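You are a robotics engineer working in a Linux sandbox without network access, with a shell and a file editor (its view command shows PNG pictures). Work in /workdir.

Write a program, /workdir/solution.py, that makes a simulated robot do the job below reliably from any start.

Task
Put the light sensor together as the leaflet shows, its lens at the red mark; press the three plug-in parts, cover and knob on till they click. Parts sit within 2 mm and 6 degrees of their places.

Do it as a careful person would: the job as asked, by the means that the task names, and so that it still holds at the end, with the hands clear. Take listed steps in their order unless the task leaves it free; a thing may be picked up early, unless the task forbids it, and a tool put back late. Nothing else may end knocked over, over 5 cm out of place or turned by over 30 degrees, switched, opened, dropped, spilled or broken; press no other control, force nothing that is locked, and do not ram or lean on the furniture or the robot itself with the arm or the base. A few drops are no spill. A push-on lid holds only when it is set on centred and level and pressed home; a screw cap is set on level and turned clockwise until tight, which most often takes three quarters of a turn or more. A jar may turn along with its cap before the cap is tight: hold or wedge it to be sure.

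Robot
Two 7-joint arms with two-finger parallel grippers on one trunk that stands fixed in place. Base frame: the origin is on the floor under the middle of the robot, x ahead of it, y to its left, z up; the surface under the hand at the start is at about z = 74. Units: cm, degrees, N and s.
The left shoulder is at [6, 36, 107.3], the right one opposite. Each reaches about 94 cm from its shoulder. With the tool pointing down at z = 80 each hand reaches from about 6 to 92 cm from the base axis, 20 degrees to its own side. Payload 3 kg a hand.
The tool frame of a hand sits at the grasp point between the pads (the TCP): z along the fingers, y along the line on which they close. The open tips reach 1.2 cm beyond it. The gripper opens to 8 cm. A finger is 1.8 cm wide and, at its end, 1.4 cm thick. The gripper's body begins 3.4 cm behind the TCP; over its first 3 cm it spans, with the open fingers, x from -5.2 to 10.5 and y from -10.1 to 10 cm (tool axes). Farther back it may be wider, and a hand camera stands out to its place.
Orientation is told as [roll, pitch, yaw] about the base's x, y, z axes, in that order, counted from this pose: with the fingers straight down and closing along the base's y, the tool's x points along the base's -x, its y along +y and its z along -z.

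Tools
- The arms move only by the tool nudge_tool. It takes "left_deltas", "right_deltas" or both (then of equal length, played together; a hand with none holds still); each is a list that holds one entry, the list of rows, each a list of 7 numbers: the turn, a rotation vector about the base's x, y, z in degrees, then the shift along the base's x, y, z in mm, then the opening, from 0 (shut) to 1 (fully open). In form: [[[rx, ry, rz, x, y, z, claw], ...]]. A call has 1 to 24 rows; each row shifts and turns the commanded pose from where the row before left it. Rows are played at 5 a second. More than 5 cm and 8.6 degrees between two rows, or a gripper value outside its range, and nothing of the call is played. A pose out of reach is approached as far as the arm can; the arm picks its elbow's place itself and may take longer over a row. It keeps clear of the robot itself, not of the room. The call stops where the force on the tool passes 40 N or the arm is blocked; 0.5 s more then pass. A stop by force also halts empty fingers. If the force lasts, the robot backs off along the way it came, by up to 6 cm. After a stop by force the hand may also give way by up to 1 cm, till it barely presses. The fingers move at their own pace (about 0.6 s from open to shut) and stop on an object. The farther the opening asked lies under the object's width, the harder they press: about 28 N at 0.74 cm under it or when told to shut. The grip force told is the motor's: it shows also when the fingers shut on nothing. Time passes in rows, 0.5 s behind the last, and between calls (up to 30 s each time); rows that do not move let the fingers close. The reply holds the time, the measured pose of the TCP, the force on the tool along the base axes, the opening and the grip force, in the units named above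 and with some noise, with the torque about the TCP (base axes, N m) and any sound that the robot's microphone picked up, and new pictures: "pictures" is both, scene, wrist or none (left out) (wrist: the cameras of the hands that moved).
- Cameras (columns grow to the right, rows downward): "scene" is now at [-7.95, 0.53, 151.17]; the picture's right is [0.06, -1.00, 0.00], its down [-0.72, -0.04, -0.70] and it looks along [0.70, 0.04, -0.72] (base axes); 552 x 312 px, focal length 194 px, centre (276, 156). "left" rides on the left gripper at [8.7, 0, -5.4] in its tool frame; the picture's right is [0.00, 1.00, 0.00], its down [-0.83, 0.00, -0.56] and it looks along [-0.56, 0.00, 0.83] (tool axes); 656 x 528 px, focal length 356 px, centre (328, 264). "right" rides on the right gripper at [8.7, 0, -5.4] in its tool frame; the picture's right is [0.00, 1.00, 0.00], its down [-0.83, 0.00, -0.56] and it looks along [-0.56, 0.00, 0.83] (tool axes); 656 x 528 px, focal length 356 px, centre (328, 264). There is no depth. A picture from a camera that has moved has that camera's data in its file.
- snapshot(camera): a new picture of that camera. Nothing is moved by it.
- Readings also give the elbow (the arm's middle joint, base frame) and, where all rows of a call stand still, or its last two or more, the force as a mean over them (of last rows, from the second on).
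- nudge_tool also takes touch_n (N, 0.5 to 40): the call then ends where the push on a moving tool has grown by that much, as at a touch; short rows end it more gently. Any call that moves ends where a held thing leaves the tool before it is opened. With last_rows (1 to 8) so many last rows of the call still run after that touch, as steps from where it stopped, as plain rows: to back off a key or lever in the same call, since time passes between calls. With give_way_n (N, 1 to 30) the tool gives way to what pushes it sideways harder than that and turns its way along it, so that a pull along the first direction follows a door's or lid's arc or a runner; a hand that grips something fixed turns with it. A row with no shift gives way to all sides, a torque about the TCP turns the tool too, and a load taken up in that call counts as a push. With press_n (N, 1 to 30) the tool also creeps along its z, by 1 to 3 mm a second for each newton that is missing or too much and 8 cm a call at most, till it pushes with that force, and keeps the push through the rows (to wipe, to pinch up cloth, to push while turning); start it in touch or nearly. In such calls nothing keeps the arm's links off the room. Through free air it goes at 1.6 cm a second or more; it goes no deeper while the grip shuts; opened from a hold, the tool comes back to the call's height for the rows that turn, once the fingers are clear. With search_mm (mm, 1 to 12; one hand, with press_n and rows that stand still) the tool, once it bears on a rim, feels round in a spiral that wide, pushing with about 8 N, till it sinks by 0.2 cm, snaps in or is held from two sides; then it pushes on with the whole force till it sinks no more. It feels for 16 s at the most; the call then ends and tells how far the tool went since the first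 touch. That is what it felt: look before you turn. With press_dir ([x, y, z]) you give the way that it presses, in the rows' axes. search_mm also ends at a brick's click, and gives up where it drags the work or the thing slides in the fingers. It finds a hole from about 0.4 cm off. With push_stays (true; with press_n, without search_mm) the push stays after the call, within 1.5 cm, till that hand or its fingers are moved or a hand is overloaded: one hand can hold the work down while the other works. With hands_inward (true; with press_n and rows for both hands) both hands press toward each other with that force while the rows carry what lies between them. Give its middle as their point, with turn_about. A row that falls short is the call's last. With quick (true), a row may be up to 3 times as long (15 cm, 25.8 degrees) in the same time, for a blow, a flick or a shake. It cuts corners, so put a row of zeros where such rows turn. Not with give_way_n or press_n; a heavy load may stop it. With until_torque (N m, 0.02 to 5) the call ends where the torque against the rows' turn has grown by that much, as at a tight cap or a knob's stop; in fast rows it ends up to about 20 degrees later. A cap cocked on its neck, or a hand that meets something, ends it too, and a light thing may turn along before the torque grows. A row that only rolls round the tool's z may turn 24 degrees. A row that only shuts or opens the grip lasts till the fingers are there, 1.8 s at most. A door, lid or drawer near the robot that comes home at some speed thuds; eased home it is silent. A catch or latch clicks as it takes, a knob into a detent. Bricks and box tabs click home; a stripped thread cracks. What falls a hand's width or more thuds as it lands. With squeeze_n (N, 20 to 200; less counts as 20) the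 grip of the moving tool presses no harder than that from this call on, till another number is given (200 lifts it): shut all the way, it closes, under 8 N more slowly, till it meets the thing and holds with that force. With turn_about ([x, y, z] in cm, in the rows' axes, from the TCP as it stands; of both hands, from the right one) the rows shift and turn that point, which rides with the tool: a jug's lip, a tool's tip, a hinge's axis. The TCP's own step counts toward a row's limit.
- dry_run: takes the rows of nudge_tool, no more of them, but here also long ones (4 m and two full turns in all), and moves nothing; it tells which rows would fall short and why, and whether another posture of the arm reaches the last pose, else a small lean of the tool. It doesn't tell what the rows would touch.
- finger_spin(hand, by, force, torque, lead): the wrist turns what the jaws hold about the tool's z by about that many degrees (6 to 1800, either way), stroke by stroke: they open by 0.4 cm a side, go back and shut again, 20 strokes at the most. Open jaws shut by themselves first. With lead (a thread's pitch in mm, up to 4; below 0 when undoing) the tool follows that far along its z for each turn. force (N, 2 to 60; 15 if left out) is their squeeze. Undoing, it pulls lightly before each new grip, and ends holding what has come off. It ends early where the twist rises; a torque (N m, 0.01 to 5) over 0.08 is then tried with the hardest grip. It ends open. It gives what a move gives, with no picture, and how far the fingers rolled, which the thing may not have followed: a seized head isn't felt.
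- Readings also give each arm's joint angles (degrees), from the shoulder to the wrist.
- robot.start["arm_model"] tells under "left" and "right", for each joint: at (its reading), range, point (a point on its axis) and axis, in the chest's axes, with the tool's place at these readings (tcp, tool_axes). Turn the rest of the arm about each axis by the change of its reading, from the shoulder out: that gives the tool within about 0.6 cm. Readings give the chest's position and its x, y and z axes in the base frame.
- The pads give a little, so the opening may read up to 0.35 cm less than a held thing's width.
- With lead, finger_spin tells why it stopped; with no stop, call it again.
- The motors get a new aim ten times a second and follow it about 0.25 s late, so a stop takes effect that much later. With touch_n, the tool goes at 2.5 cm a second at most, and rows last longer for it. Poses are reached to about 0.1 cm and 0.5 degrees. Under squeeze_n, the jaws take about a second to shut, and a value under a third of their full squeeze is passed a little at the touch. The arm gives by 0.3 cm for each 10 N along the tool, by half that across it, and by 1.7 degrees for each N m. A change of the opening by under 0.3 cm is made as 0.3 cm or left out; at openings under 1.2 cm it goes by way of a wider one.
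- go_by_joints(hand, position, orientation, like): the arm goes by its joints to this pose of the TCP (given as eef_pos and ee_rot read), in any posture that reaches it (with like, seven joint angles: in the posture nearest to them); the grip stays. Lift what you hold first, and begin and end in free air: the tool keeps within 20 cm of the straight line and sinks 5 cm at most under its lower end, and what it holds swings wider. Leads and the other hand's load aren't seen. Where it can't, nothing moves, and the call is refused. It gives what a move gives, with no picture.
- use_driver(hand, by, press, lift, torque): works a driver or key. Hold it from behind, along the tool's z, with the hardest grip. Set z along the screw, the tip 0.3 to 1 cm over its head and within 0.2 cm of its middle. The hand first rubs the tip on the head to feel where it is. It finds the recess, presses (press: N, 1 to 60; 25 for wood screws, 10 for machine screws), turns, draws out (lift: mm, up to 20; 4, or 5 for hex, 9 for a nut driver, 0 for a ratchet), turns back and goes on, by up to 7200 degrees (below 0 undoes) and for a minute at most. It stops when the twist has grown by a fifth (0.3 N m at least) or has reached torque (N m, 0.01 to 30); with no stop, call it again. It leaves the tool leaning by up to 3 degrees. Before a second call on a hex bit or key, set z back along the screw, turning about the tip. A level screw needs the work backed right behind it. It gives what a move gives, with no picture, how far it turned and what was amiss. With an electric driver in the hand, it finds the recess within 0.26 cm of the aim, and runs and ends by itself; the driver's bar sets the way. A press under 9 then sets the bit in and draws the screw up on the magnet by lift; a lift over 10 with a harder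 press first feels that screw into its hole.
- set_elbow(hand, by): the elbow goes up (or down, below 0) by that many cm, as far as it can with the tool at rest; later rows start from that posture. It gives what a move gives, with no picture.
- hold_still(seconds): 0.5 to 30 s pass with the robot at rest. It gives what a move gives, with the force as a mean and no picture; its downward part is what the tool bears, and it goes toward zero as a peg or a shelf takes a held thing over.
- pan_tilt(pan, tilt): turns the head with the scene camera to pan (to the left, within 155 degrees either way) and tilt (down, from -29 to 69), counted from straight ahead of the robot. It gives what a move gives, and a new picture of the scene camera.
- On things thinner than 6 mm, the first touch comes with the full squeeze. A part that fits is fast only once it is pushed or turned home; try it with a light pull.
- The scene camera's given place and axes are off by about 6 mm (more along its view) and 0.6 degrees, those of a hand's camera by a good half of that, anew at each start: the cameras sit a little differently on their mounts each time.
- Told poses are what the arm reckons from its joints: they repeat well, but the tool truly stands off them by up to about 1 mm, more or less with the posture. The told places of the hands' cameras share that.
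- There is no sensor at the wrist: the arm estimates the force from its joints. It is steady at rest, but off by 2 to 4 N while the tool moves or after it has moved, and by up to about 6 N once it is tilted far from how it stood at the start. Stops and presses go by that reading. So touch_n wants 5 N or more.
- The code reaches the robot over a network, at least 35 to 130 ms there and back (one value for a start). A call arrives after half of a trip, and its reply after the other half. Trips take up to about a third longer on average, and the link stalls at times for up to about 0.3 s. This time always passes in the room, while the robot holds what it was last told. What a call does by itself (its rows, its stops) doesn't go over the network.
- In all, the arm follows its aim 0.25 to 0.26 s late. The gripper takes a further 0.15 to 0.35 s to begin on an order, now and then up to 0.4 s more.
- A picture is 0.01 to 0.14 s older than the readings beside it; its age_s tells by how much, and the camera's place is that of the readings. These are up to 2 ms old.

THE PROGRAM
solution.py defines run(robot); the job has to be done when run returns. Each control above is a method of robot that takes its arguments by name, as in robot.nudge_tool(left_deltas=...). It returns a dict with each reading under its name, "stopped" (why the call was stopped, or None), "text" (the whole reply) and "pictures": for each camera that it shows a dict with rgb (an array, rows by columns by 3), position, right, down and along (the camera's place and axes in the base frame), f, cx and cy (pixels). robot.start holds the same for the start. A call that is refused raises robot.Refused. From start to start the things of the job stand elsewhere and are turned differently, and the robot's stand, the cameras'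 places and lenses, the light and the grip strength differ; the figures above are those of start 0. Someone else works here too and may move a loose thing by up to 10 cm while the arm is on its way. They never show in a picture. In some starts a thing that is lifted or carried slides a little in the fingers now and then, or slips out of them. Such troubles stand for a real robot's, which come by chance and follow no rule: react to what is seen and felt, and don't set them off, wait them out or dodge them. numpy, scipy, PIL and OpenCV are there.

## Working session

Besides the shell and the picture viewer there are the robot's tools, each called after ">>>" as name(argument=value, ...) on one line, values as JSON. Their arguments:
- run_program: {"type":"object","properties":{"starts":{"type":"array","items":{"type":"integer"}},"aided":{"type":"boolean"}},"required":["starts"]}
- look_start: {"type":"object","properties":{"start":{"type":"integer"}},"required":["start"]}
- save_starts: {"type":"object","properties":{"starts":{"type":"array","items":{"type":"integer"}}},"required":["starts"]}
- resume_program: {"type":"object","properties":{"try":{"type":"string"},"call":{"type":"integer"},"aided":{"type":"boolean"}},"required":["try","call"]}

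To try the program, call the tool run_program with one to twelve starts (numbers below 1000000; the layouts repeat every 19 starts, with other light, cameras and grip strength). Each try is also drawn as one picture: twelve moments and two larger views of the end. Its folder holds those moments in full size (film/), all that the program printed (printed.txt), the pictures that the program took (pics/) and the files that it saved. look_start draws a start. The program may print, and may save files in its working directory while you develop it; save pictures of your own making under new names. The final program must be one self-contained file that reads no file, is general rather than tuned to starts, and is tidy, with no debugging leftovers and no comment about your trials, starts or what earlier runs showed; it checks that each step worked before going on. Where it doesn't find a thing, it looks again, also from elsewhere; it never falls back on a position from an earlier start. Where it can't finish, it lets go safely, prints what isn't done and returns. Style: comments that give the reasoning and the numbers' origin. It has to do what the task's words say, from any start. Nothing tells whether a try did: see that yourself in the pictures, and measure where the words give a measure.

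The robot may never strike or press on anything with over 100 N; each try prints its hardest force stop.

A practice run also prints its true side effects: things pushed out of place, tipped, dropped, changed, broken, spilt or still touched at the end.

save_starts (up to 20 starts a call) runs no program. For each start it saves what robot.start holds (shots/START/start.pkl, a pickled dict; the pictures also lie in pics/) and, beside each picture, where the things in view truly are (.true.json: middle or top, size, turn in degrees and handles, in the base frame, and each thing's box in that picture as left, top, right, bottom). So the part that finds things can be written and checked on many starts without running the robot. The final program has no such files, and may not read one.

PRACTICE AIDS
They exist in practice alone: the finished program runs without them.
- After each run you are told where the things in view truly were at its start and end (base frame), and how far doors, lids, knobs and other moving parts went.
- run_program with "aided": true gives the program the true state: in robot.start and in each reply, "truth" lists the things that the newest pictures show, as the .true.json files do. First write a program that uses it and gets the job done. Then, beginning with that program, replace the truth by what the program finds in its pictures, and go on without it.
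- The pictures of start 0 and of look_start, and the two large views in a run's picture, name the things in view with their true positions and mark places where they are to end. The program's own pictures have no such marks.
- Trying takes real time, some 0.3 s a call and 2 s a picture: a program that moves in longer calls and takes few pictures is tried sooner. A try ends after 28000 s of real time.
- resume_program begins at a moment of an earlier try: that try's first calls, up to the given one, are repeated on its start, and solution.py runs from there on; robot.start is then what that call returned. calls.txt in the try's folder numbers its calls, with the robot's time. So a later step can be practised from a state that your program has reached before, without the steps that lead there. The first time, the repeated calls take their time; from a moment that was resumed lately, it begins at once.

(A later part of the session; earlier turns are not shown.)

```bash
cd /workdir && cat src/42_relief.py src/44_grasps.py src/46_plan.py
```

```text
# --------------------------------------------------------------------------
# Room for the hands. They always come from above, so a map of heights will do.
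# --------------------------------------------------------------------------

class Relief:
    """How high the bodies stand over a square of the table, `half` cm each way from `middle`."""

    def __init__(self, bodies, table, middle, half, cell):
        self.corner, self.cell, self.count = np.array(middle[:2]) - half, cell, int(2 * half / cell)
        self.heights, self.maps = np.full((self.count, self.count), table, np.float32), {}
        for shape, place in bodies:
            for solid in shape.solids:
                for face, normal in zip(solid.faces, solid.planes[:, :3] @ place[:3, :3].T):
                    if normal[2] > 0.01:
                        self._draw_face(apply(place, face), normal)

    def _draw_face(self, rim, normal):
        cells = (rim[:, :2] - self.corner) / self.cell
        (i0, j0), (i1, j1) = np.clip([cells.min(0), cells.max(0) + 2], 0, self.count).astype(int)
        if i1 > i0 and j1 > j0:
            mask = np.zeros((i1 - i0, j1 - j0), np.uint8)
            cv2.fillConvexPoly(mask, np.rint((cells - (i0, j0))[:, ::-1] * 16).astype(np.int32), 1, shift=4)
            i, j = np.ogrid[i0:i1, j0:j1]
            along = normal[0] * (i - cells[0, 0]) + normal[1] * (j - cells[0, 1])
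            heights = np.minimum(rim[0, 2] - along * self.cell / normal[2], rim[:, 2].max())
            self.heights[i0:i1, j0:j1] = np.maximum(self.heights[i0:i1, j0:j1], heights * mask)

    def under(self, points, margin=0.0):
        """The greatest height within `margin` of each point."""
        if margin not in self.maps:
            size = 2 * int(round(margin / self.cell)) + 1
            self.maps[margin] = cv2.dilate(self.heights, cv2.getStructuringElement(cv2.MORPH_ELLIPSE, (size, size)))
        i, j = (np.clip(((points[..., k] - np.float32(self.corner[k])) / self.cell + 0.5).astype(np.int32),
                        0, self.count - 1) for k in (0, 1))
        return self.maps[margin].take(i * self.count + j)

    def lift(self, points, margin):
        """How far each set of points has to rise to be clear (below 0: how far it may sink)."""
        return (self.under(points, margin) - points[..., 2]).max(-1)


def skin(shape, spacing):
    """Points all over a shape, its corners first."""
    return np.vstack([shape.corners, shape.edge_points, shape.surface(spacing)[0]]).astype(np.float32)


def carried(poses, points):
    """The same points, or a set of its own, for each of many poses."""
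    poses = poses.astype(np.float32)
    return points @ poses[:, :3, :3].transpose(0, 2, 1) + poses[:, None, :3, 3]


# The room that a finger passes through on its way in along the tool's z, with y counted from the pad's face.
PAD_THICKNESS = 1.45
SWEEP = Shape([box(PAD_HALF, (0, PAD_THICKNESS), (PAD_BACK, TIP), "dark"),
               Solid([(s * half, y, z)
                      for z, half, outer in ((PAD_BACK, 0.93, 1.55), (-1.7, 1.0, 2.25), (-3.4, 1.05, 2.6))
                      for s in SIGNS for y in (0, outer)], "grey")], 0.25)
SWEEP_SKIN, PALM_SKIN = skin(SWEEP, 0.45), skin(Shape(PALM.solids, 1.5), 2.2)


def finger_points(widths, gaps, points=SWEEP_SKIN):
    """For each width, points of the room that both fingers need to open from it by the gap on each side."""
    points = np.tile(points, (len(widths), 1, 1))
    points[..., 1] += np.c_[widths] / 2 + np.reshape(gaps, (-1, 1)) * np.minimum(points[..., 1] / PAD_THICKNESS, 1)
    return np.hstack([points, points * np.float32([1, -1, 1])])


def finger_distance(points, widths, gaps):
    """How far the nearest of each set of points (in the tool's axes) lies from that room."""
    folded = points.copy()
    folded[..., 1] = np.abs(points[..., 1]) - np.c_[widths] / 2
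    folded[..., 1] -= np.clip(folded[..., 1] - PAD_THICKNESS / 2, 0, np.reshape(gaps, (-1, 1)))
    folded = folded.reshape(-1, 3).T
    distances = [(planes[:, :3] @ folded + planes[:, 3:]).max(0)
                 for planes in np.split(SWEEP.planes, SWEEP.first_plane[1:])]
    return np.minimum(*distances).reshape(points.shape[:2]).min(1)


# --------------------------------------------------------------------------
# Grasps. A clamp is a pair of opposite faces; a grasp is a pose of the tool
# on it, in the part's own axes.
# --------------------------------------------------------------------------

def flats(middle, half, closings):
    """The clamps of a box: their axes (y across the two faces) and their half sizes along these."""
    turns = [tool_axes(Z if name != "z" else X, np.eye(3)["xyz".index(name)]) for name in closings]
    return [(pose(middle, axes), np.abs(axes.T) @ half) for axes in turns]


def rounds(middle, axis, radius, half_length, step):
    """The clamps of a cylinder. Its line of touch counts as 0.6 cm wide, so that it lies well on the pad."""
    return [(pose(middle, turn(axis, angle) @ tool_axes(axis, X)), np.array([0.3, radius, half_length]))
            for angle in range(0, 180, step)]


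def plug_in_clamps(name):
    body, foot = (solid.corners.max(0) for solid in SHAPES[name].solids[:2])
    return (flats((0, 0, (body[2] + foot[2]) / 2), body - Z * (body[2] + foot[2]) / 2, "xy")
            + flats((0, 0, 0.36), foot - Z * 0.36, "xy")
            + flats((0, 0, body[2] / 2), (*foot[:2] - 0.05, body[2] / 2), "z"))


PLATE_CLAMPS = flats((0, 0, 1.77), (1.94, 0.15, 1.69), "xy") + flats((0, 0, 1.73), (1.9, 0.12, 1.73), "z")
CLAMPS = {
    "board": flats((0, 0, 1.26), (0.7, 0.7, 1.1), "xy") + flats((0, 0, 0.08), (2.2, 4.3, 0.08), "x"),
    **{name: plug_in_clamps(name) for name in SOCKETS},
    "lens panel": PLATE_CLAMPS + rounds(BOSS + 0.43 * Y, Y, 1.12, 0.28, 15),
    "socket panel": (PLATE_CLAMPS + rounds(BOSS - 0.95 * Y, Y, 0.61, 0.5, 30)
                     + flats(BOSS - 0.65 * Y, (0.4, 0.8, 0.4), "y")),
    "cover": (flats((0, 0, 1.335), (2.6, 5.5, 1.335), "x")
              + [flats((s * 2.3, 0, 1.335), (0.3, 5.5, 1.335), "z")[0] for s in SIGNS]),
    "knob": rounds((0, 0, 0.6), Z, 0.81, 0.6, 15) + flats((0, 0, 0.655), (0.55, 0.55, 0.655), "z"),
}
# `way` numbers the tool's orientations; `gap` is how far each finger opens beyond the width;
# `twin` says which of TWINS the part is seated as; `short` how far the hand has to stop short of its aim;
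# `vague` that the part may sit anyhow between the fingers.
GRASP = np.dtype([("tool", float, (4, 4)), ("clamp", float, (4, 4)), ("half", float, 3), ("width", float), ("way", int),
                  ("gap", float), ("twin", int), ("short", float), ("vague", bool), ("cost", float)])
# The part of a pad that is trusted to hold, in cells of 0.1 cm.
PAD = np.array([(x, 0, z) for x in np.arange(-0.75, 0.8, 0.1)
                for z in np.arange(TIP - 0.1, PAD_BACK + 0.08, -0.1)], np.float32)


def backed(tools, distances):
    """Tool poses drawn back along their own z."""
    tools = tools.copy()
    tools[..., :3, 3] -= tools[..., :3, 2] * np.asarray(distances)[..., None]
    return tools


def grip_cost(name, grasps):
    """Low for a wide patch of pad on the faces, near the part's middle; infinite for too small a patch."""
    local = carried(np.linalg.inv(grasps["clamp"]) @ grasps["tool"], PAD)[..., ::2]
    cover = np.clip((grasps["half"][:, None, ::2] - np.abs(local)) / 0.1 + 0.5, 0, 1).prod(-1)
    area = cover.sum(1) * 0.01 + 1e-6
    patch = carried(grasps["tool"], (cover @ PAD * 0.01 / area[:, None])[:, None].astype(np.float32))[:, 0]
    lever = np.linalg.norm(patch - SHAPES[name].middle, axis=1)
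    return np.where(area > 0.1, 0.2 / area + 0.02 * lever ** 2, np.inf), patch


def grasps_on(name, clamps):
    """Each clamp from every side, 15 degrees apart, at several depths and offsets, where the part leaves room."""
    shape, found = SHAPES[name], []
    points = np.vstack([shape.corners, shape.surface(max(0.2, shape.radius / 14))[0]]).astype(np.float32)
    for way, ((clamp, half), angle) in enumerate(itertools.product(clamps, range(0, 360, 15))):
        axes = turn(Y, angle)
        wide, _, deep = np.abs(axes.T) @ half
        places = [(aside, 0, depth - deep - TIP) for aside in np.linspace(-1, 1, 17) * (wide + 0.55)
                  for depth in (0.45, 0.55, 0.65, 0.8, 1.0, 1.3, 1.65) if depth < 2 * deep + 0.5]
        grasps = np.zeros(len(places), GRASP)
        grasps["tool"] = clamp @ pose(axes=axes)
        grasps["tool"][:, :3, 3] += np.array(places) @ grasps["tool"][0, :3, :3].T
        grasps["clamp"], grasps["half"], grasps["width"], grasps["way"] = clamp, half, 2 * half[1], 2 * way
        local = apply(inverse(clamp @ pose(axes=axes)), points)
        beside = local[np.abs(local[:, 1]) > half[1] + 0.04]
        x, z = (beside[:, k] - np.array(places)[:, k:k + 1] for k in (0, 2))
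        free = ~((np.abs(x) < PAD_HALF + 0.08) & (z < TIP + 0.1)).any(1)
        found.append(grasps[free & (local[:, 2].min() - np.array(places)[:, 2] > -3.1)])
    grasps = np.concatenate(found)
    grasps["cost"] = grip_cost(name, grasps)[0]
    return grasps[np.isfinite(grasps["cost"])]


@functools.cache
def all_grasps(name):
    return grasps_on(name, CLAMPS[name])


def pinches(name, place):
    """Grasps across the middle of a lying part at any angle to its faces; it turns as the fingers close."""
    clamps = []
    for yaw in range(0, 180, 10):
        axes = turn(Z, yaw)
        corners = apply(place, SHAPES[name].corners) @ axes
        low, high = corners.min(0), corners.max(0)
        if high[1] - low[1] < 7:
            clamps.append((inverse(place) @ pose(axes @ (low + high) / 2, axes), np.r_[0.8, (high - low)[1:] / 2]))
    grasps = grasps_on(name, clamps)
    grasps["way"], grasps["vague"] = grasps["way"] + 2 * 24 * len(CLAMPS[name]), True
    return grasps[np.abs((np.linalg.inv(grasps["clamp"]) @ grasps["tool"] @ (0, 0, TIP / 2, 1))[:, 0]) < 0.45]


def either_way_round(grasps):
    """The fingers fit the same with the camera on the other side."""
    other = grasps.copy()
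    other["tool"], other["way"] = other["tool"] @ pose(axes=turn(Z, 180)), other["way"] + 1
    return np.concatenate([grasps, other])


def cheapest(grasps, count):
    """The best so many for each way of the tool, best first."""
    grasps = grasps[np.isfinite(grasps["cost"])]
    grasps = grasps[np.argsort(grasps["cost"], kind="stable")]
    order = np.argsort(grasps["way"], kind="stable")
    ways = grasps["way"][order]
    return grasps[np.sort(order[np.arange(len(ways)) - np.searchsorted(ways, ways) < count])]


# --------------------------------------------------------------------------
# Planning: which hand takes a part how, and whether the other hand has to
# take it over before it can go into its seat
# --------------------------------------------------------------------------

# Ever tighter ways for the fingers: the gap beside the part, the margin from other things, and what that costs.
SQUEEZES = ((0.5, 0.3, 0), (0.35, 0.15, 0.15), (0.22, 0.1, 0.4), (0.15, 0.05, 0.9))
MOST_TILT = 52        # degrees; beyond this the wrist comes down on the table
PALM_MARGIN = 0.75    # the palm's points lie about twice this far apart
APPROACH = 3.5        # cm that the fingers come in along themselves; the palm begins that far back
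HANDOVER_GAP, HANDOVER_COST, FAILURE_COST = 0.35, 0.6, 0.7


def other_hand(hand):
    return HANDS[1 - HANDS.index(hand)]


def side_of(hand):
    return Y if hand == "left" else -Y


def tilts(tools):
    return np.degrees(np.arccos(np.clip(-tools[..., 2, 2], -1, 1)))


class Route(NamedTuple):
    cost: float
    hand: str                   # takes the part from where it lies, or holds it already
    grasp: np.void
    final: np.void = None       # the grasp that seats it: the same hand's, or with a meeting the other's
    meeting: np.ndarray = None  # where the part is when it changes hands


class Room:
    """The free room among some bodies: coarse over the whole table, fine about one spot."""

    def __init__(self, kit, bodies, spot=None):
        self.kit = kit
        self.coarse = Relief(bodies, kit.table, kit.tray[:3, 3], 50, 0.25)
        self.fine = None if spot is None else Relief(bodies, kit.table, spot, 11, 0.05)

    def palm_lift(self, tools):
        return self.coarse.lift(carried(tools, PALM_SKIN), PALM_MARGIN) + 0.3

    def finger_lift(self, tools, widths, gap, margin):
        return self.fine.lift(carried(tools, finger_points(widths, gap)), margin)

    def hand_lift(self, tools, opening, load=None):
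        """For moves through the air, where the coarse map will do; `load` are points that ride with the tool."""
        points = [PALM_SKIN, finger_points([opening], 0, SWEEP_SKIN[::3])[0]] + ([] if load is None else [load])
        return self.coarse.lift(carried(tools, np.vstack(points).astype(np.float32)), 2 * PALM_MARGIN)


class Planner:
    def __init__(self, kit, arms):
        self.kit, self.arms = kit, arms
        self.failures = Counter()  # for the part in work: how often each (hand, way) went wrong

    def clearance(self, hand, joints):
        """For each posture, the arm's distance from the leaflet, the table and the walls."""
        centres, radii = self.arms[hand].balls(joints)
        x, y, z = np.moveaxis(centres - self.kit.tray[:3, 3], -1, 0)
        leaflet = LEAFLET.distance(apply(inverse(self.kit.leaflet), centres.reshape(-1, 3))).reshape(x.shape)
        return (np.min([leaflet, z - 1, WALL_AHEAD - x, WALL_RIGHT + y], 0) - radii).min(1)

    def postures(self, hand, tools, now=None):
        """The best posture for each tool pose, and its cost."""
        joints, costs = self.arms[hand].postures(np.asarray(tools), now)
        clearance = self.clearance(hand, joints)
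        costs = np.where(clearance > 0, costs + (1 - clearance / 6).clip(0) ** 2, np.inf).reshape(len(tools), -1)
        return joints.reshape(len(tools), -1, 7)[np.arange(len(tools)), costs.argmin(1)], costs.min(1)

    def with_arm(self, hand, grasps, tools):
        """The grasps that this arm reaches, with its cost added; one solution serves for each way of the tool."""
        if len(grasps):
            _, first, which = np.unique(tools[:, :3, :3].reshape(-1, 9).round(2) + 0.0, axis=0,
                                        return_index=True, return_inverse=True)
            grasps = grasps.copy()
            joints, costs = self.postures(hand, tools[first])
            joints, reached = self.arms[hand].solve(shifted(backed(tools[first], APPROACH), 2 * Z), joints, 6, 0)
            reached &= self.clearance(hand, joints) > 0.7
            grasps["cost"] += np.where(reached, 0.3 * costs, np.inf)[which.ravel()]
            grasps["cost"] += [FAILURE_COST * self.failures[hand, way] for way in grasps["way"]]
        return grasps[np.isfinite(grasps["cost"])]

    def picks(self, name, place, grasps, bodies):
        """For each hand, the grasps by which it can take a part from its place, as deep as its neighbours allow."""
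        room = Room(self.kit, bodies, apply(place, SHAPES[name].middle))
        # On the part's own footing a closing finger just slides, but on anything higher it would catch,
        # so that counts as taller by the arm's error.
        footing = apply(place, SHAPES[name].corners)[:, 2].min()
        room.fine.heights += np.float32(0.1) * (room.fine.heights > footing + 0.15)
        grasps = grasps[tilts(place @ grasps["tool"]) < MOST_TILT]
        best = grasps.copy()
        best["cost"], todo = np.inf, np.arange(len(grasps))
        for gap, margin, penalty in SQUEEZES:
            todo = todo[best["cost"][todo] > grasps["cost"][todo] + penalty]
            tried = grasps[todo]
            for _ in range(2):  # backing off along a leaning tool brings other things under it
                tools = place @ tried["tool"]
                lift = room.finger_lift(tools, tried["width"], gap, margin)
                back = np.maximum(lift + 0.06, 0) / -tools[:, 2, 2]
                tried["tool"], tried["short"] = backed(tried["tool"], back), tried["short"] + back
            tried["gap"] = gap
            tried["cost"] = np.where(lift < 0.02, grip_cost(name, tried)[0] + penalty, np.inf)
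            better = tried["cost"] < best["cost"][todo]
            best[todo[better]] = tried[better]
        _, first = np.unique(best["tool"][:, :3].reshape(-1, 12).round(2) + 0.0, axis=0, return_index=True)
        best = either_way_round(cheapest(best[first], 40))
        tools = place @ best["tool"]
        best["cost"] += 0.4 * (tilts(tools) / 45) ** 2
        best = best[room.palm_lift(tools) < 0]
        return {hand: self.with_arm(hand, best, place @ best["tool"]) for hand in HANDS}

    def finals(self, name, grasps, room, leeway):
        """Of the grasps, those that leave room at the seat, for each way round that the part may go in."""
        twins = TWINS[name][::max(1, len(TWINS[name]) // 12)]
        seats = np.array([self.kit.seat(name) @ pose(axes=twin) for twin in twins])
        grasps = grasps[tilts(seats[0] @ grasps["tool"]) < MOST_TILT]
        # The push that seats it should pass through the pads, or the part turns between them.
        lever = np.linalg.norm(grip_cost(name, grasps)[1][:, :2], axis=1)
        grasps["cost"] += (0.3 if name in PANELS else 2) * lever ** 2
        grasps["cost"] += 0.6 * (tilts(seats[0] @ grasps["tool"]) / 45) ** 2
        # A panel may be let go well above its seat, since its slots guide it; the others only when all but in.
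        early, rate = (1.6, 0.1) if name in PANELS else (0.25, 3)
        found = []
        for twin, seat in enumerate(seats):
            tried, tools = grasps.copy(), seat @ grasps["tool"]
            extra, palm = np.full(len(grasps), np.inf), room.palm_lift(tools)
            for gap, margin, penalty in SQUEEZES[1:]:
                short = np.maximum(palm, room.finger_lift(tools, grasps["width"], gap, margin))
                cost = np.where(short <= early + leeway, penalty + rate * (short + 0.15).clip(0), np.inf)
                better = cost < extra
                extra[better], tried["gap"][better], tried["short"][better] = cost[better], gap, short[better].clip(0)
            tried["cost"], tried["twin"] = tried["cost"] + extra, twin * len(TWINS[name]) // len(seats)
            found.append(tried[np.isfinite(extra)])
        return np.concatenate(found)

    def seat_tools(self, name, finals):
        twins = np.array([pose(axes=twin) for twin in TWINS[name]])
        return self.kit.seat(name) @ twins[finals["twin"]] @ finals["tool"]

    def route(self, name, holds, bodies):
        """The cheapest way to the seat from `holds`: for each hand, the grasps that it can have the part by.

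        A pick never comes out just as planned. So a part in the hand gets some leeway and a wider
        choice of second grasps, or a route near the limits would be lost each time that it is begun."""
        leeway, choice = (0.25, 400) if self.kit.held else (0, 25)
        room, routes = Room(self.kit, bodies, self.kit.seat(name)[:3, 3]), []
        for hand, grasps in holds.items():
            finals = self.finals(name, cheapest(grasps, 12), room, leeway)
            finals = finals[np.argsort(finals["cost"])[:400]]
            finals = self.with_arm(hand, finals, self.seat_tools(name, finals))
            if len(finals):
                final = finals[finals["cost"].argmin()]
                grasp = grasps[(grasps["tool"] == final["tool"]).all((1, 2))][0]
                routes.append(Route(final["cost"], hand, grasp, final))
        if not routes or min(route.cost for route in routes) > HANDOVER_COST + 0.8:
            finals = all_grasps(name)
            # The second hand is free to choose, so it takes the part steeply and over its middle.
            finals = finals[tilts(self.kit.seat(name) @ finals["tool"]) < 35]
            lever = np.linalg.norm(grip_cost(name, finals)[1][:, :2], axis=1)
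            finals = finals[lever < 0.15 + np.abs(finals["clamp"][:, 1, 3])]
            finals = self.finals(name, either_way_round(finals), room, leeway)
            for hand, grasps in holds.items():
                takes = self.with_arm(other_hand(hand), finals, self.seat_tools(name, finals))
                takes = takes[np.argsort(takes["cost"])]
                takes = takes[np.sort(np.unique(takes["tool"].reshape(-1, 16), axis=0, return_index=True)[1])]
                bound = min([route.cost for route in routes] + [9])
                routes += self.handovers(hand, grasps, cheapest(takes, choice), room, bound)
        return min(routes, key=lambda route: route.cost, default=None)

    def handovers(self, hand, gives, takes, room, bound):
        """Routes cheaper than `bound` on which the other hand's fingers find room beside this hand's."""
        i, j = np.nonzero(gives["tool"][:, :3, 2] @ takes["tool"][:, :3, 2].T < 0.3)  # else the palms meet
        costs = gives["cost"][i] + takes["cost"][j] + HANDOVER_COST
        order, routes, meetings = np.argsort(costs), [], {}
        for chunk in np.array_split(order, len(order) // 3000 + 1):
            chunk = chunk[costs[chunk] < bound - 0.2]
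            for points in (SWEEP_SKIN[:8], SWEEP_SKIN):
                give, take = gives[i[chunk]], takes[j[chunk]]
                apart = fingers_apart(give, take, points)
                chunk, apart = chunk[apart > 0.09], apart[apart > 0.09]
            totals = costs[chunk] + 0.06 / (apart - 0.04)
            for total, k in sorted(zip(totals, chunk)):
                give, take = gives[i[k]], takes[j[k]]
                if total < bound - 0.1 and len(meetings) < 60:
                    if (give["way"], take["way"]) not in meetings:
                        meetings[give["way"], take["way"]] = self.meeting(hand, give, take, room)
                    cost, place = meetings[give["way"], take["way"]]
                    if total + cost < bound:
                        bound = total + cost
                        routes.append(Route(bound, hand, give, take, place))
        return routes

    def meeting(self, hand, give, take, room):
        """The cost and place of a change of hands: low over the table before the kit, each arm on its own side."""
        tools = np.array([give["tool"], take["tool"]])
        for one, two in ((0, 1), (1, 0)):
            points = np.vstack([PALM_SKIN, finger_points([(give, take)[one]["width"]], HANDOVER_GAP)[0]])
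            if PALM.distance(apply(inverse(tools[two]) @ tools[one], points)).min() < 0.6:
                return np.inf, None
        across = unit(tools[0, :3, 2] - tools[1, :3, 2])
        aligned = Rotation.align_vectors([-side_of(hand)], [across])[0].as_matrix()
        spot = self.kit.tray[:3, 3] - (TRAY_HALF[0] + 5, 0, TRAY_THICKNESS)
        places = np.array([pose(spot, turn(Z, yaw) @ turn(X, roll) @ turn(Y, pitch) @ aligned)
                           for yaw, roll in ((0, 0), (-30, 0), (30, 0), (0, -20), (0, 20))
                           for pitch in range(0, 360, 30)])
        lifts = np.maximum(*(room.hand_lift(places @ tool, 8) for tool in tools)) + 2
        places[:, 2, 3] += lifts
        places = places[np.argsort(lifts)[:24]]
        costs, balls = 0.02 * np.sort(lifts)[:24], []
        for arm, tool in zip((hand, other_hand(hand)), tools):
            joints, cost = self.postures(arm, places @ tool)
            costs += 0.3 * cost
            balls.append(self.arms[arm].balls(joints))
        (ours, radii), (theirs, _) = balls
        gaps = np.linalg.norm(ours[:, :, None] - theirs[:, None], axis=-1) - radii - radii[:, None]
        costs[gaps.min((1, 2)) < 1] = np.inf
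        return costs.min(), places[costs.argmin()]


def fingers_apart(gives, takes, points):
    """For each pair of grasps, the least distance between the two hands' fingers."""
    if not len(gives):
        return np.zeros(0)
    theirs = carried(np.linalg.inv(takes["tool"]) @ gives["tool"], finger_points(gives["width"], HANDOVER_GAP, points))
    return finger_distance(theirs, takes["width"], HANDOVER_GAP)
```

```bash
cd /workdir && cat src/55_kit.py src/60_hands.py
```

```text
# --------------------------------------------------------------------------
# What is known of the kit, and how pictures keep that up to date
# --------------------------------------------------------------------------

SLIDE_COST = 1.5  # cm of edge that have to speak for a part having slid 1 cm or turned 10 degrees in the fingers


class Held(NamedTuple):
    name: str
    hand: str
    grasp: np.void  # as measured: its "tool" is where the hand truly has the part


class Kit:
    def __init__(self, tray):
        self.tray = self.base = tray
        # Till it has been seen, the leaflet is taken to stand as near as it could.
        self.leaflet = shifted(tray, (TRAY_HALF[0] + 2, 0, -TRAY_THICKNESS))
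        self.places, self.seated, self.held, self.ruled_out = {}, [], None, []
        self.offered = set()  # the parts that were last brought to their seats, in or not
        self.calibrated = False
        self.mounts = {hand: np.eye(4) for hand in HANDS}
        self.errors = {hand: np.eye(4) for hand in HANDS}  # from the told tool to the true one, as last seen
        self.whites = dict.fromkeys(HANDS)

    @property
    def table(self):
        return self.tray[2, 3] - TRAY_THICKNESS

    def seat(self, name):
        """Where a part belongs. The board has some play on its pins, so what goes onto it follows the board."""
        if "board" in self.seated and name in (*SOCKETS, "knob"):
            off = to_twist(inverse(self.seat("board")) @ self.places["board"]) * (1, 1, 0, 0, 0, 1)
            return self.base @ from_twist(off) @ pose(SEATS[name])
        return self.base @ pose(SEATS[name])

    def bodies(self, *without):
        fixed = [(SHAPES["tray"], self.tray), (SHAPES["base"], self.base), (LEAFLET, self.leaflet)]
        return fixed + [(SHAPES[name], place) for name, place in self.places.items() if name not in without]

    def obstacles(self, *without):
        return self.bodies(*without) + [(BYSTANDERS, self.tray)]

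    def calibrate(self, views):
        """Fits the kit board, the base and how both cameras sit, all at once; then finds the leaflet."""
        level, shapes = firmness(1, (0.1, 0.1, 2)), [SHAPES["tray"], SHAPES["base"]]
        mounts = {hand: rough_mount([view for view in views if view.source == hand])
                  for hand in {view.source for view in views}}
        for view in views:
            view.mount = mounts[view.source]
        blinds = [view.blinds([]) for view in views]
        (rough,), _ = adjust([Shape([SLAB], 0.5)], [find_tray(views)[1]], [level], views, blinds,
                             (8, 8, 6, 4, 3, 2), mounts=True)
        blinds = [view.blinds([(shape, rough) for shape in shapes]) for view in views]
        ways = [rough, rough @ pose(axes=turn(Z, 180))]
        tray = max(ways, key=lambda way: adjust(shapes[:1], [way], [level], views, blinds, (2, 1))[1][0])
        for view in views:
            view.balance([(shapes[0], tray)], None)
            self.whites[view.source] = view.white
        if self.calibrated:  # parts may hide the red mark by now
            base = min(ways, key=lambda way: angle_between(way, self.base))
        else:
            mark = np.array([(x, y, 0.25) for x in (-0.6, 0, 0.6) for y in (3.3, 3.7, 4.1)])
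            red = EVIDENCE[STUFFS.index("red")]
            base = max(ways, key=lambda way: sum(red[view.read(view.cells, view.project(apply(way, mark)))].sum()
                                                 for view in views))
        built = {name: inverse(self.base) @ self.places[name] for name in self.seated}
        bodies = [*zip(shapes, (tray, base)), *((SHAPES[name], base @ place) for name, place in built.items())]
        blinds = [view.blinds(bodies) for view in views]
        (tray, base), found = adjust(shapes, [tray, base], [level, firmness(0.2, (0.1, 0.1, 1))], views, blinds,
                                     (2, 1.5, 1, 1, 0.7, 0.7, 0.7), mounts=True, slack=True)
        if found[0] < 0.5 or (found[1] < 0.5 and not built):
            raise Trouble("the kit board and the base aren't clearly seen")
        self.tray, self.base, self.leaflet, self.calibrated = tray, base, find_leaflet(views, tray), True
        self.places.update({name: base @ place for name, place in built.items()})
        self.mounts.update({view.source: view.mount for view in views})

    def see(self, reading, hand):
        """The hand's picture, its camera placed by the kit board and the base in it."""
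        view = View(reading, hand, self.mounts[hand])
        bodies = self.bodies()
        if self.held:
            bodies.append((SHAPES[self.held.name], view.tools[self.held.hand] @ inverse(self.held.grasp["tool"])))
        anchors = bodies[:2] + [(SHAPES[name], self.places[name]) for name in self.seated]
        adjust(*zip(*anchors), [None] * len(anchors), [view], [view.blinds(bodies)],
               (4, 3, 2, 1.5, 1, 0.7, 0.7), slack=True)
        view.balance(bodies, self.whites[hand])
        self.whites[hand], self.errors[hand] = view.white, view.tool @ inverse(view.tools[hand])
        return view

    def has_shifted(self, views):
        """Whether the outlines of the kit board and the base lie on hardly more edges than by chance."""
        support = count = 0
        for view in views:
            blinds = view.blinds(self.bodies())
            for shape, place in self.bodies()[:2]:
                points, ways, outline = view.edges(shape, place, blinds)
                if outline.any():
                    support += view.support(points[outline][None], ways[outline], blinds)[0]
                    count += outline.sum()
        return count > 300 and support < 0.2 * count

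    def search(self, name, views, expected=False):
        return Search(name, views, self.bodies(name), self.tray, expected)

    def find(self, name, views):
        """Looks for a part anywhere in the views, but for spots that a closer look has ruled out."""
        self.places.pop(name, None)
        if self.in_seat(name, views):
            return True
        search, fits = self.search(name, views), []
        for spot in search.spots(Room(self, self.bodies()).coarse, 5):
            if all(np.linalg.norm(spot - empty) > 2 for part, empty in self.ruled_out if part == name):
                fits.append(search.around(spot)[0])
                if fits[-1].sure():
                    break
        best = max(filter(Fit.likely, fits), key=Fit.merit, default=None)
        if best:
            self.places[name] = best.place
        return name in self.places

    def refit(self, name, views):
        """Fits a part about where it was last seen; tells whether it is still there."""
        if self.in_seat(name, views):
            return True
        search, place = self.search(name, views), self.places[name]
        fit = max(search.settle(place), search.look_alikes(search.polish(place, 0.2).place)[0], key=Fit.merit)
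        if not fit.sure():
            fit = max(fit, search.around(apply(place, search.pivot))[0], key=Fit.merit)
        there = fit.likely() or (fit.colour > 0.5 and fit.outline > 0.33)  # in dim light a rim may vanish in shade
        if there:
            place = search.right_way_up(fit.place) if name in PANELS else fit.place
            self.places[name] = self.rested(name, search, place)
        return there

    def in_seat(self, name, views):
        """Whether a part that was brought to its seat shows in it, at whatever height."""
        if name not in self.offered:
            return False
        search = self.search(name, views, expected=True)
        fit = search.by_edges([self.seat(name) @ pose(high * Z) @ way for high in np.arange(0, ENTRY[name], 0.3)
                               for way in [np.eye(4)] + [UPSIDE_DOWN] * (name in PANELS)], 2)
        there = fit.outline > CLEAR_OUTLINE and fit.colour > -0.1
        if there:
            self.places[name] = search.right_way_up(fit.place) if name in PANELS else fit.place
        return there

    def has_gone(self, name, views):
        """For a part that the views weren't aimed at: only good sight of the bare spot counts."""
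        fit = self.search(name, views).settle(self.places[name], firmness(0.1, 3), (2, 1))
        return fit.seen > SHAPES[name].radius ** 2 and fit.colour < 0

    def middle(self, name):
        return apply(self.places[name], SHAPES[name].middle)

    def rested(self, name, search, place):
        flat = laid_flat(name, place, self.tray)
        if flat is None:
            return place
        return search.settle(flat, firmness((0.2, 0.2, 0.01), (0.1, 0.1, 5), flat[:3, :3].T), (1, 0.7, 0.7)).place

    def miss(self, name):
        """How far a part is from its seat: cm aside, cm too high, and degrees."""
        seat, place, middle = self.seat(name), self.places[name], SHAPES[name].middle
        off = apply(inverse(seat) @ place, middle) - middle
        angle = min(angle_between(seat @ pose(axes=twin), place) for twin in TWINS[name])
        return np.linalg.norm(off[:2]), off[2], tilts(place @ pose(axes=DOWN)) if name == "knob" else angle

    def measure_hold(self, name, grasp, view):
        """The grasp as a picture of the holding hand shows it.

        The pads centre and square the part, so it can only have sunk, been drawn in, and turned between them.
        In its own shade little may show, so it takes clear edges to believe in that."""
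        shape, tool, blinds = SHAPES[name], view.tool, view.blinds(self.bodies())
        place = tool @ inverse(squared(grasp))
        shifts = np.vstack([np.arange(0, 1.2, 0.04)[:, None] * (tool[:3, 1] * tool[2, 1] - Z),
                            np.arange(0.04, 0.9, 0.04)[:, None] * -tool[:3, 2]])
        pivot, best = apply(place, grip_cost(name, np.array([grasp]))[1][0]), (-np.inf, place)
        for angle in range(-21, 22, 3):
            turned = turned_about(place, pivot, turn(tool[:3, 1], angle))
            points, ways, _ = view.edges(shape, turned, np.full_like(blinds, np.inf))
            if len(points):
                worth = (view.support(points + (shifts @ view.camera[:3, :3])[:, None], ways, blinds) * shape.spacing
                         - SLIDE_COST * np.sqrt(np.linalg.norm(shifts, axis=1) + abs(angle) / 10))
                best = max(best, (worth.max(), shifted(turned, shifts[worth.argmax()])), key=lambda option: option[0])
        firm = firmness((0.05, 0.02, 0.05), (1, 2.5, 1), grasp["tool"][:3, :3])
        (place,), _ = adjust([shape], [best[1]], [firm], [view], [blinds], (1.5, 1, 0.7, 0.7))
        spin, shift = difference(squared(grasp), inverse(place) @ tool)
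        grasp = grasp.copy()
        grasp["tool"] = inverse(place) @ tool
        # After a long slide one picture no longer tells a sinking from a turning.
        grasp["vague"] = np.linalg.norm(shift) > 0.6 or np.linalg.norm(spin) > 10
        return grasp


def squared(grasp):
    """The grasp's tool pose with the faces flat on the pads and midway between them."""
    local = inverse(grasp["clamp"]) @ grasp["tool"]
    closing = Y * np.sign(local[1, 1])
    return grasp["clamp"] @ pose(local[:3, 3] * (1, 0, 1), tool_axes(local[:3, 2] * (1, 0, 1), closing))


# --------------------------------------------------------------------------
# Moving about and looking
# --------------------------------------------------------------------------

CLEARANCE = 1.2  # cm kept between a travelling hand, or its load, and all below it
LOOK_DISTANCE = 7.0  # a hand's camera looks straight at what lies this far beyond the TCP


class Hands:
    """Moves the hands by true poses. One hand works over the kit at a time; the other waits aside."""

    def __init__(self, rig, kit):
        self.rig, self.kit = rig, kit
        self.planner = Planner(kit, {hand: Arm(rig.robot.start, hand) for hand in HANDS})

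    def tool(self, hand):
        return self.kit.errors[hand] @ self.rig.tool(hand)

    def told(self, hand, tool):
        return inverse(self.kit.errors[hand]) @ tool

    def look(self, hand):
        return self.kit.see(self.rig.picture(hand), hand)

    def line(self, hand, tool, step=ROW_SHIFT, **options):
        self.rig.move(hand, [self.told(hand, tool)], step, **options)

    def exactly(self, hand, tool, step=1.0):
        """For the last stretch before a thing, so it also heeds a touch."""
        self.line(hand, tool, step, touch_n=2 * TOUCH)
        self.rig.settle(hand, self.told(hand, tool))

    def load(self, hand):
        """Points that ride with the tool; with the grasp unknown, all round it as far as the part could reach."""
        held = self.kit.held
        if not held or held.hand != hand:
            return None
        shape = SHAPES[held.name]
        return 2 * shape.radius * SIDES if held.grasp["vague"] else apply(inverse(held.grasp["tool"]), shape.corners)

    def lifts(self, tools, opening=FULL_OPENING, load=None):
        """How far the hand has to rise from each pose to be clear of what is known."""
        return Room(self.kit, self.kit.obstacles()).hand_lift(tools, opening, load) + CLEARANCE

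    def path(self, hand, start, goal, yaw):
        """Poses from start to goal: straight up, across just above everything, straight down.

        The tool turns by `yaw` about the vertical and the short way for the rest; the path bends
        away from the leaflet where that keeps it lower."""
        rest = difference(pose(axes=turn(Z, yaw)) @ start, goal)[0]
        shift, spin = goal[:3, 3] - start[:3, 3], abs(yaw) + np.linalg.norm(rest)
        room, paths = Room(self.kit, self.kit.obstacles() + [(STRAYS, self.kit.tray)]), []
        opening = max(self.rig.opening(hand), self.rig.asked[hand])
        for bulge in (0, 7, 14):
            count = int(max((np.linalg.norm(shift) + 2 * bulge) / ROW_SHIFT, spin / ROW_TURN)) + 3
            tools = np.array([pose(start[:3, 3] + t * shift - bulge * np.sin(np.pi * t) * X,
                                   turn(rest, t) @ turn(Z, t * yaw) @ start[:3, :3]) for t in np.linspace(0, 1, count)])
            lifts = room.hand_lift(tools, opening, self.load(hand)) + CLEARANCE
            lifts = np.minimum(np.maximum.accumulate(lifts), np.maximum.accumulate(lifts[::-1])[::-1]).clip(0)
            tools[:, 2, 3] += lifts
            paths.append((lifts.max() + 0.25 * bulge, [self.told(hand, tool) for tool in (*tools, goal)]))
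        return min(paths, key=lambda path: path[0])[1]

    def ends_in(self, hand, joints, path):
        """The posture that a path leads to; None if a joint runs out or the arm grazes something on the way."""
        passed = self.planner.arms[hand].trace(joints, path)
        least = min(-1, self.planner.clearance(hand, joints)[0] - 0.2)  # from a tight spot it may only get no worse
        if (passed is not None and self.planner.arms[hand].room(passed[-1]).min() > 0.7 * SPARE
                and self.planner.clearance(hand, passed).min() > least):
            return passed[-1]

    def take_path(self, hand, path):
        possible = self.ends_in(hand, self.rig.joints(hand), path) is not None and self.rig.in_reach(hand, path)
        if possible:
            self.rig.move(hand, path)
        return possible

    def get_away(self, hand, shifts):
        """Takes the first of some straight moves that the arm has room for; tells whether there was one.

        A leaning tool needs less room if it rights itself on the way, and a higher elbow gives more."""
        for attempt in range(3):
            if attempt:
                self.rig.raise_elbow(hand)
            start = self.rig.tool(hand)
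            upright = Rotation.align_vectors([-Z], [start[:3, 2]])[0].as_rotvec(degrees=True)
            for share, shift in itertools.product((0, 0.4), shifts):
                goal = pose(start[:3, 3] + shift + 10 * share * Z, turn(upright, share) @ start[:3, :3])
                if self.take_path(hand, between(start, goal)):
                    return True
        return False

    def travel(self, hand, goal):
        """Straight there if the arm can; else by way of its resting place, where it takes up a fitting posture."""
        arm, now = self.planner.arms[hand], self.rig.joints(hand)
        (joints,), (cost,) = self.planner.postures(hand, [goal], now)
        if np.isfinite(cost):
            if self.take_path(hand, self.path(hand, self.tool(hand), goal, arm.swing(now, joints))):
                return
            for back in self.ways_to_rest(hand, goal, joints):
                if (posture := self.ends_in(hand, joints, back)) is not None:
                    self.park(hand, posture)
                    if self.take_path(hand, back[-2::-1] + [self.told(hand, goal)]):
                        return
        raise OutOfReach(f"the {hand} arm can't reach there")

    def rest_pose(self, hand):
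        """Out of the other hand's way, above the things beside the kit, and a forearm's breadth from the wall."""
        return pose(np.array([62, self.kit.tray[1, 3], self.kit.table + 22]) + 48 * side_of(hand), DOWN)

    def rests(self, hand):
        return np.linalg.norm((self.tool(hand) - self.rest_pose(hand))[:3, 3]) < 3

    def ways_to_rest(self, hand, tool, joints):
        """Paths to the resting place that end with the fingers down, some with part of the turn left undone."""
        rest = self.rest_pose(hand)
        yaw = self.planner.arms[hand].swing(joints, self.planner.postures(hand, [rest])[0][0])
        for undone in (0, 50, -50, 100, -100):
            yield self.path(hand, tool, rest @ pose(axes=turn(Z, undone)), yaw - undone)

    def park(self, hand, posture=None):
        """Goes to the resting place and there, far from everything, by the joints into an easy or a given posture."""
        if not self.rests(hand):
            paths = self.ways_to_rest(hand, self.tool(hand), self.rig.joints(hand))
            if not any(self.take_path(hand, path) for path in paths):
                # Going by the joints, the tool may sink 5 cm and swing its palm, 10 cm each way.
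                lift = 17 * Z - 6 * X
                if not self.get_away(hand, [lift, lift - 8 * side_of(hand), lift + 8 * side_of(hand)]):
                    self.rig.follow(hand, [shifted(self.rig.tool(hand), lift)])
        if posture is None:
            posture = self.planner.postures(hand, [self.rest_pose(hand)])[0][0]
        if np.abs(posture - self.rig.joints(hand)).max() > 10:
            self.rig.repose(hand, self.planner.arms[hand].forward(posture)[0][0], posture)

    def take_turn(self, hand):
        self.park(other_hand(hand))

    def survey(self):
        """Pictures of each half of the kit from four sides. With the hands turning about the
        vertical they also show how the cameras sit."""
        views = []
        for hand in HANDS:
            self.take_turn(hand)
            self.rig.asked[hand] = FULL_OPENING
            target = self.kit.tray[:3, 3] + 3 * X + 12 * side_of(hand)
            outward = unit((target - self.planner.arms[hand].points[0]) * (1, 1, 0))
            for yaw in np.array([70, 0, -80, -170]) * side_of(hand)[1]:
                # A far target is reached with the fingers leaning outward.
                axes = [turn(np.cross(outward, Z), lean) @ turn(Z, yaw) @ DOWN for lean in (0, 10, 20, 30)]
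                tools = np.array([pose(target - a @ apply(CAMERA, 25 * Z), a) for a in axes])
                tools[:, 2, 3] += self.lifts(tools).clip(0)
                costs = self.planner.postures(hand, tools)[1] + 0.3 * np.arange(4)
                with contextlib.suppress(OutOfReach):
                    self.travel(hand, tools[costs.argmin()])
                    views.append(View(self.rig.picture(hand), hand, self.kit.mounts[hand]))
        return views

    def viewpoints(self, hand, shape, place, count):
        """Tool poses from which the camera sees most of a body, from directions well apart."""
        middle, distance = apply(place, shape.middle), LOOK_DISTANCE + max(0, shape.radius - 3)
        tools = backed(np.array([pose(middle, turn(Z, yaw) @ turn(Y, lean) @ DOWN)
                                 for yaw in range(0, 360, 30) for lean in (-25, -10, 5, 20)]), distance)
        lifts = self.lifts(tools).clip(0)
        tools[:, 2, 3] += lifts
        joints, costs = self.planner.postures(hand, tools, self.rig.joints(hand))
        costs = 0.15 * costs + 0.08 * lifts + np.where(lifts > 7, np.inf, 0)
        points, normals, areas, _ = shape.surface(shape.radius / 4)
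        points, normals = apply(place, points + 0.02 * normals), normals @ place[:3, :3].T
        eyes = (tools @ CAMERA)[:, :3, 3]
        shows = np.array([(unit(eye - points) * normals).sum(1).clip(0) ** 0.5 * areas for eye in eyes])
        for body, where in self.kit.bodies()[1:]:
            local = apply(inverse(where), points)
            shows *= [~body.hides(local, eye) for eye in apply(inverse(where), eyes)]
        shows /= shows.sum(1).max() + 1e-9
        sights, fresh, chosen = unit(eyes - middle), np.ones(len(points)), []
        for _ in range(count):
            apart = np.min([np.linalg.norm(sights - sights[k], axis=1) for k in chosen] + [np.ones(len(tools))], 0)
            worth = (shows @ fresh + 0.3) * apart - costs - np.where(apart < 0.3, np.inf, 0)
            if np.isfinite(worth.max()):
                chosen.append(worth.argmax())
                fresh = fresh * np.where(shows[chosen[-1]] > 0, 0.6, 1)
        # They are visited in one sweep of the wrist, from its nearer end.
        rolls = joints[:, 6] - self.rig.joints(hand)[6]
        chosen.sort(key=rolls.__getitem__)
        if chosen and abs(rolls[chosen[-1]]) < abs(rolls[chosen[0]]):
            chosen.reverse()
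        return tools[chosen]

    def close_ups(self, shape, place, count):
        """By the hand that is over the kit already, unless the body lies well on the other one's side."""
        hand = max(HANDS, key=lambda hand: place[:3, 3] @ side_of(hand) + 12 * (not self.rests(hand)))
        self.take_turn(hand)
        self.rig.asked[hand], views = FULL_OPENING, []
        for tool in self.viewpoints(hand, shape, place, count):
            with contextlib.suppress(OutOfReach):
                self.travel(hand, tool)
                views.append(self.look(hand))
        if not views:
            raise Trouble("no close view is within reach")
        if self.kit.has_shifted(views):
            self.kit.calibrated = False
            raise Trouble("the kit board has been moved")
        return views
```

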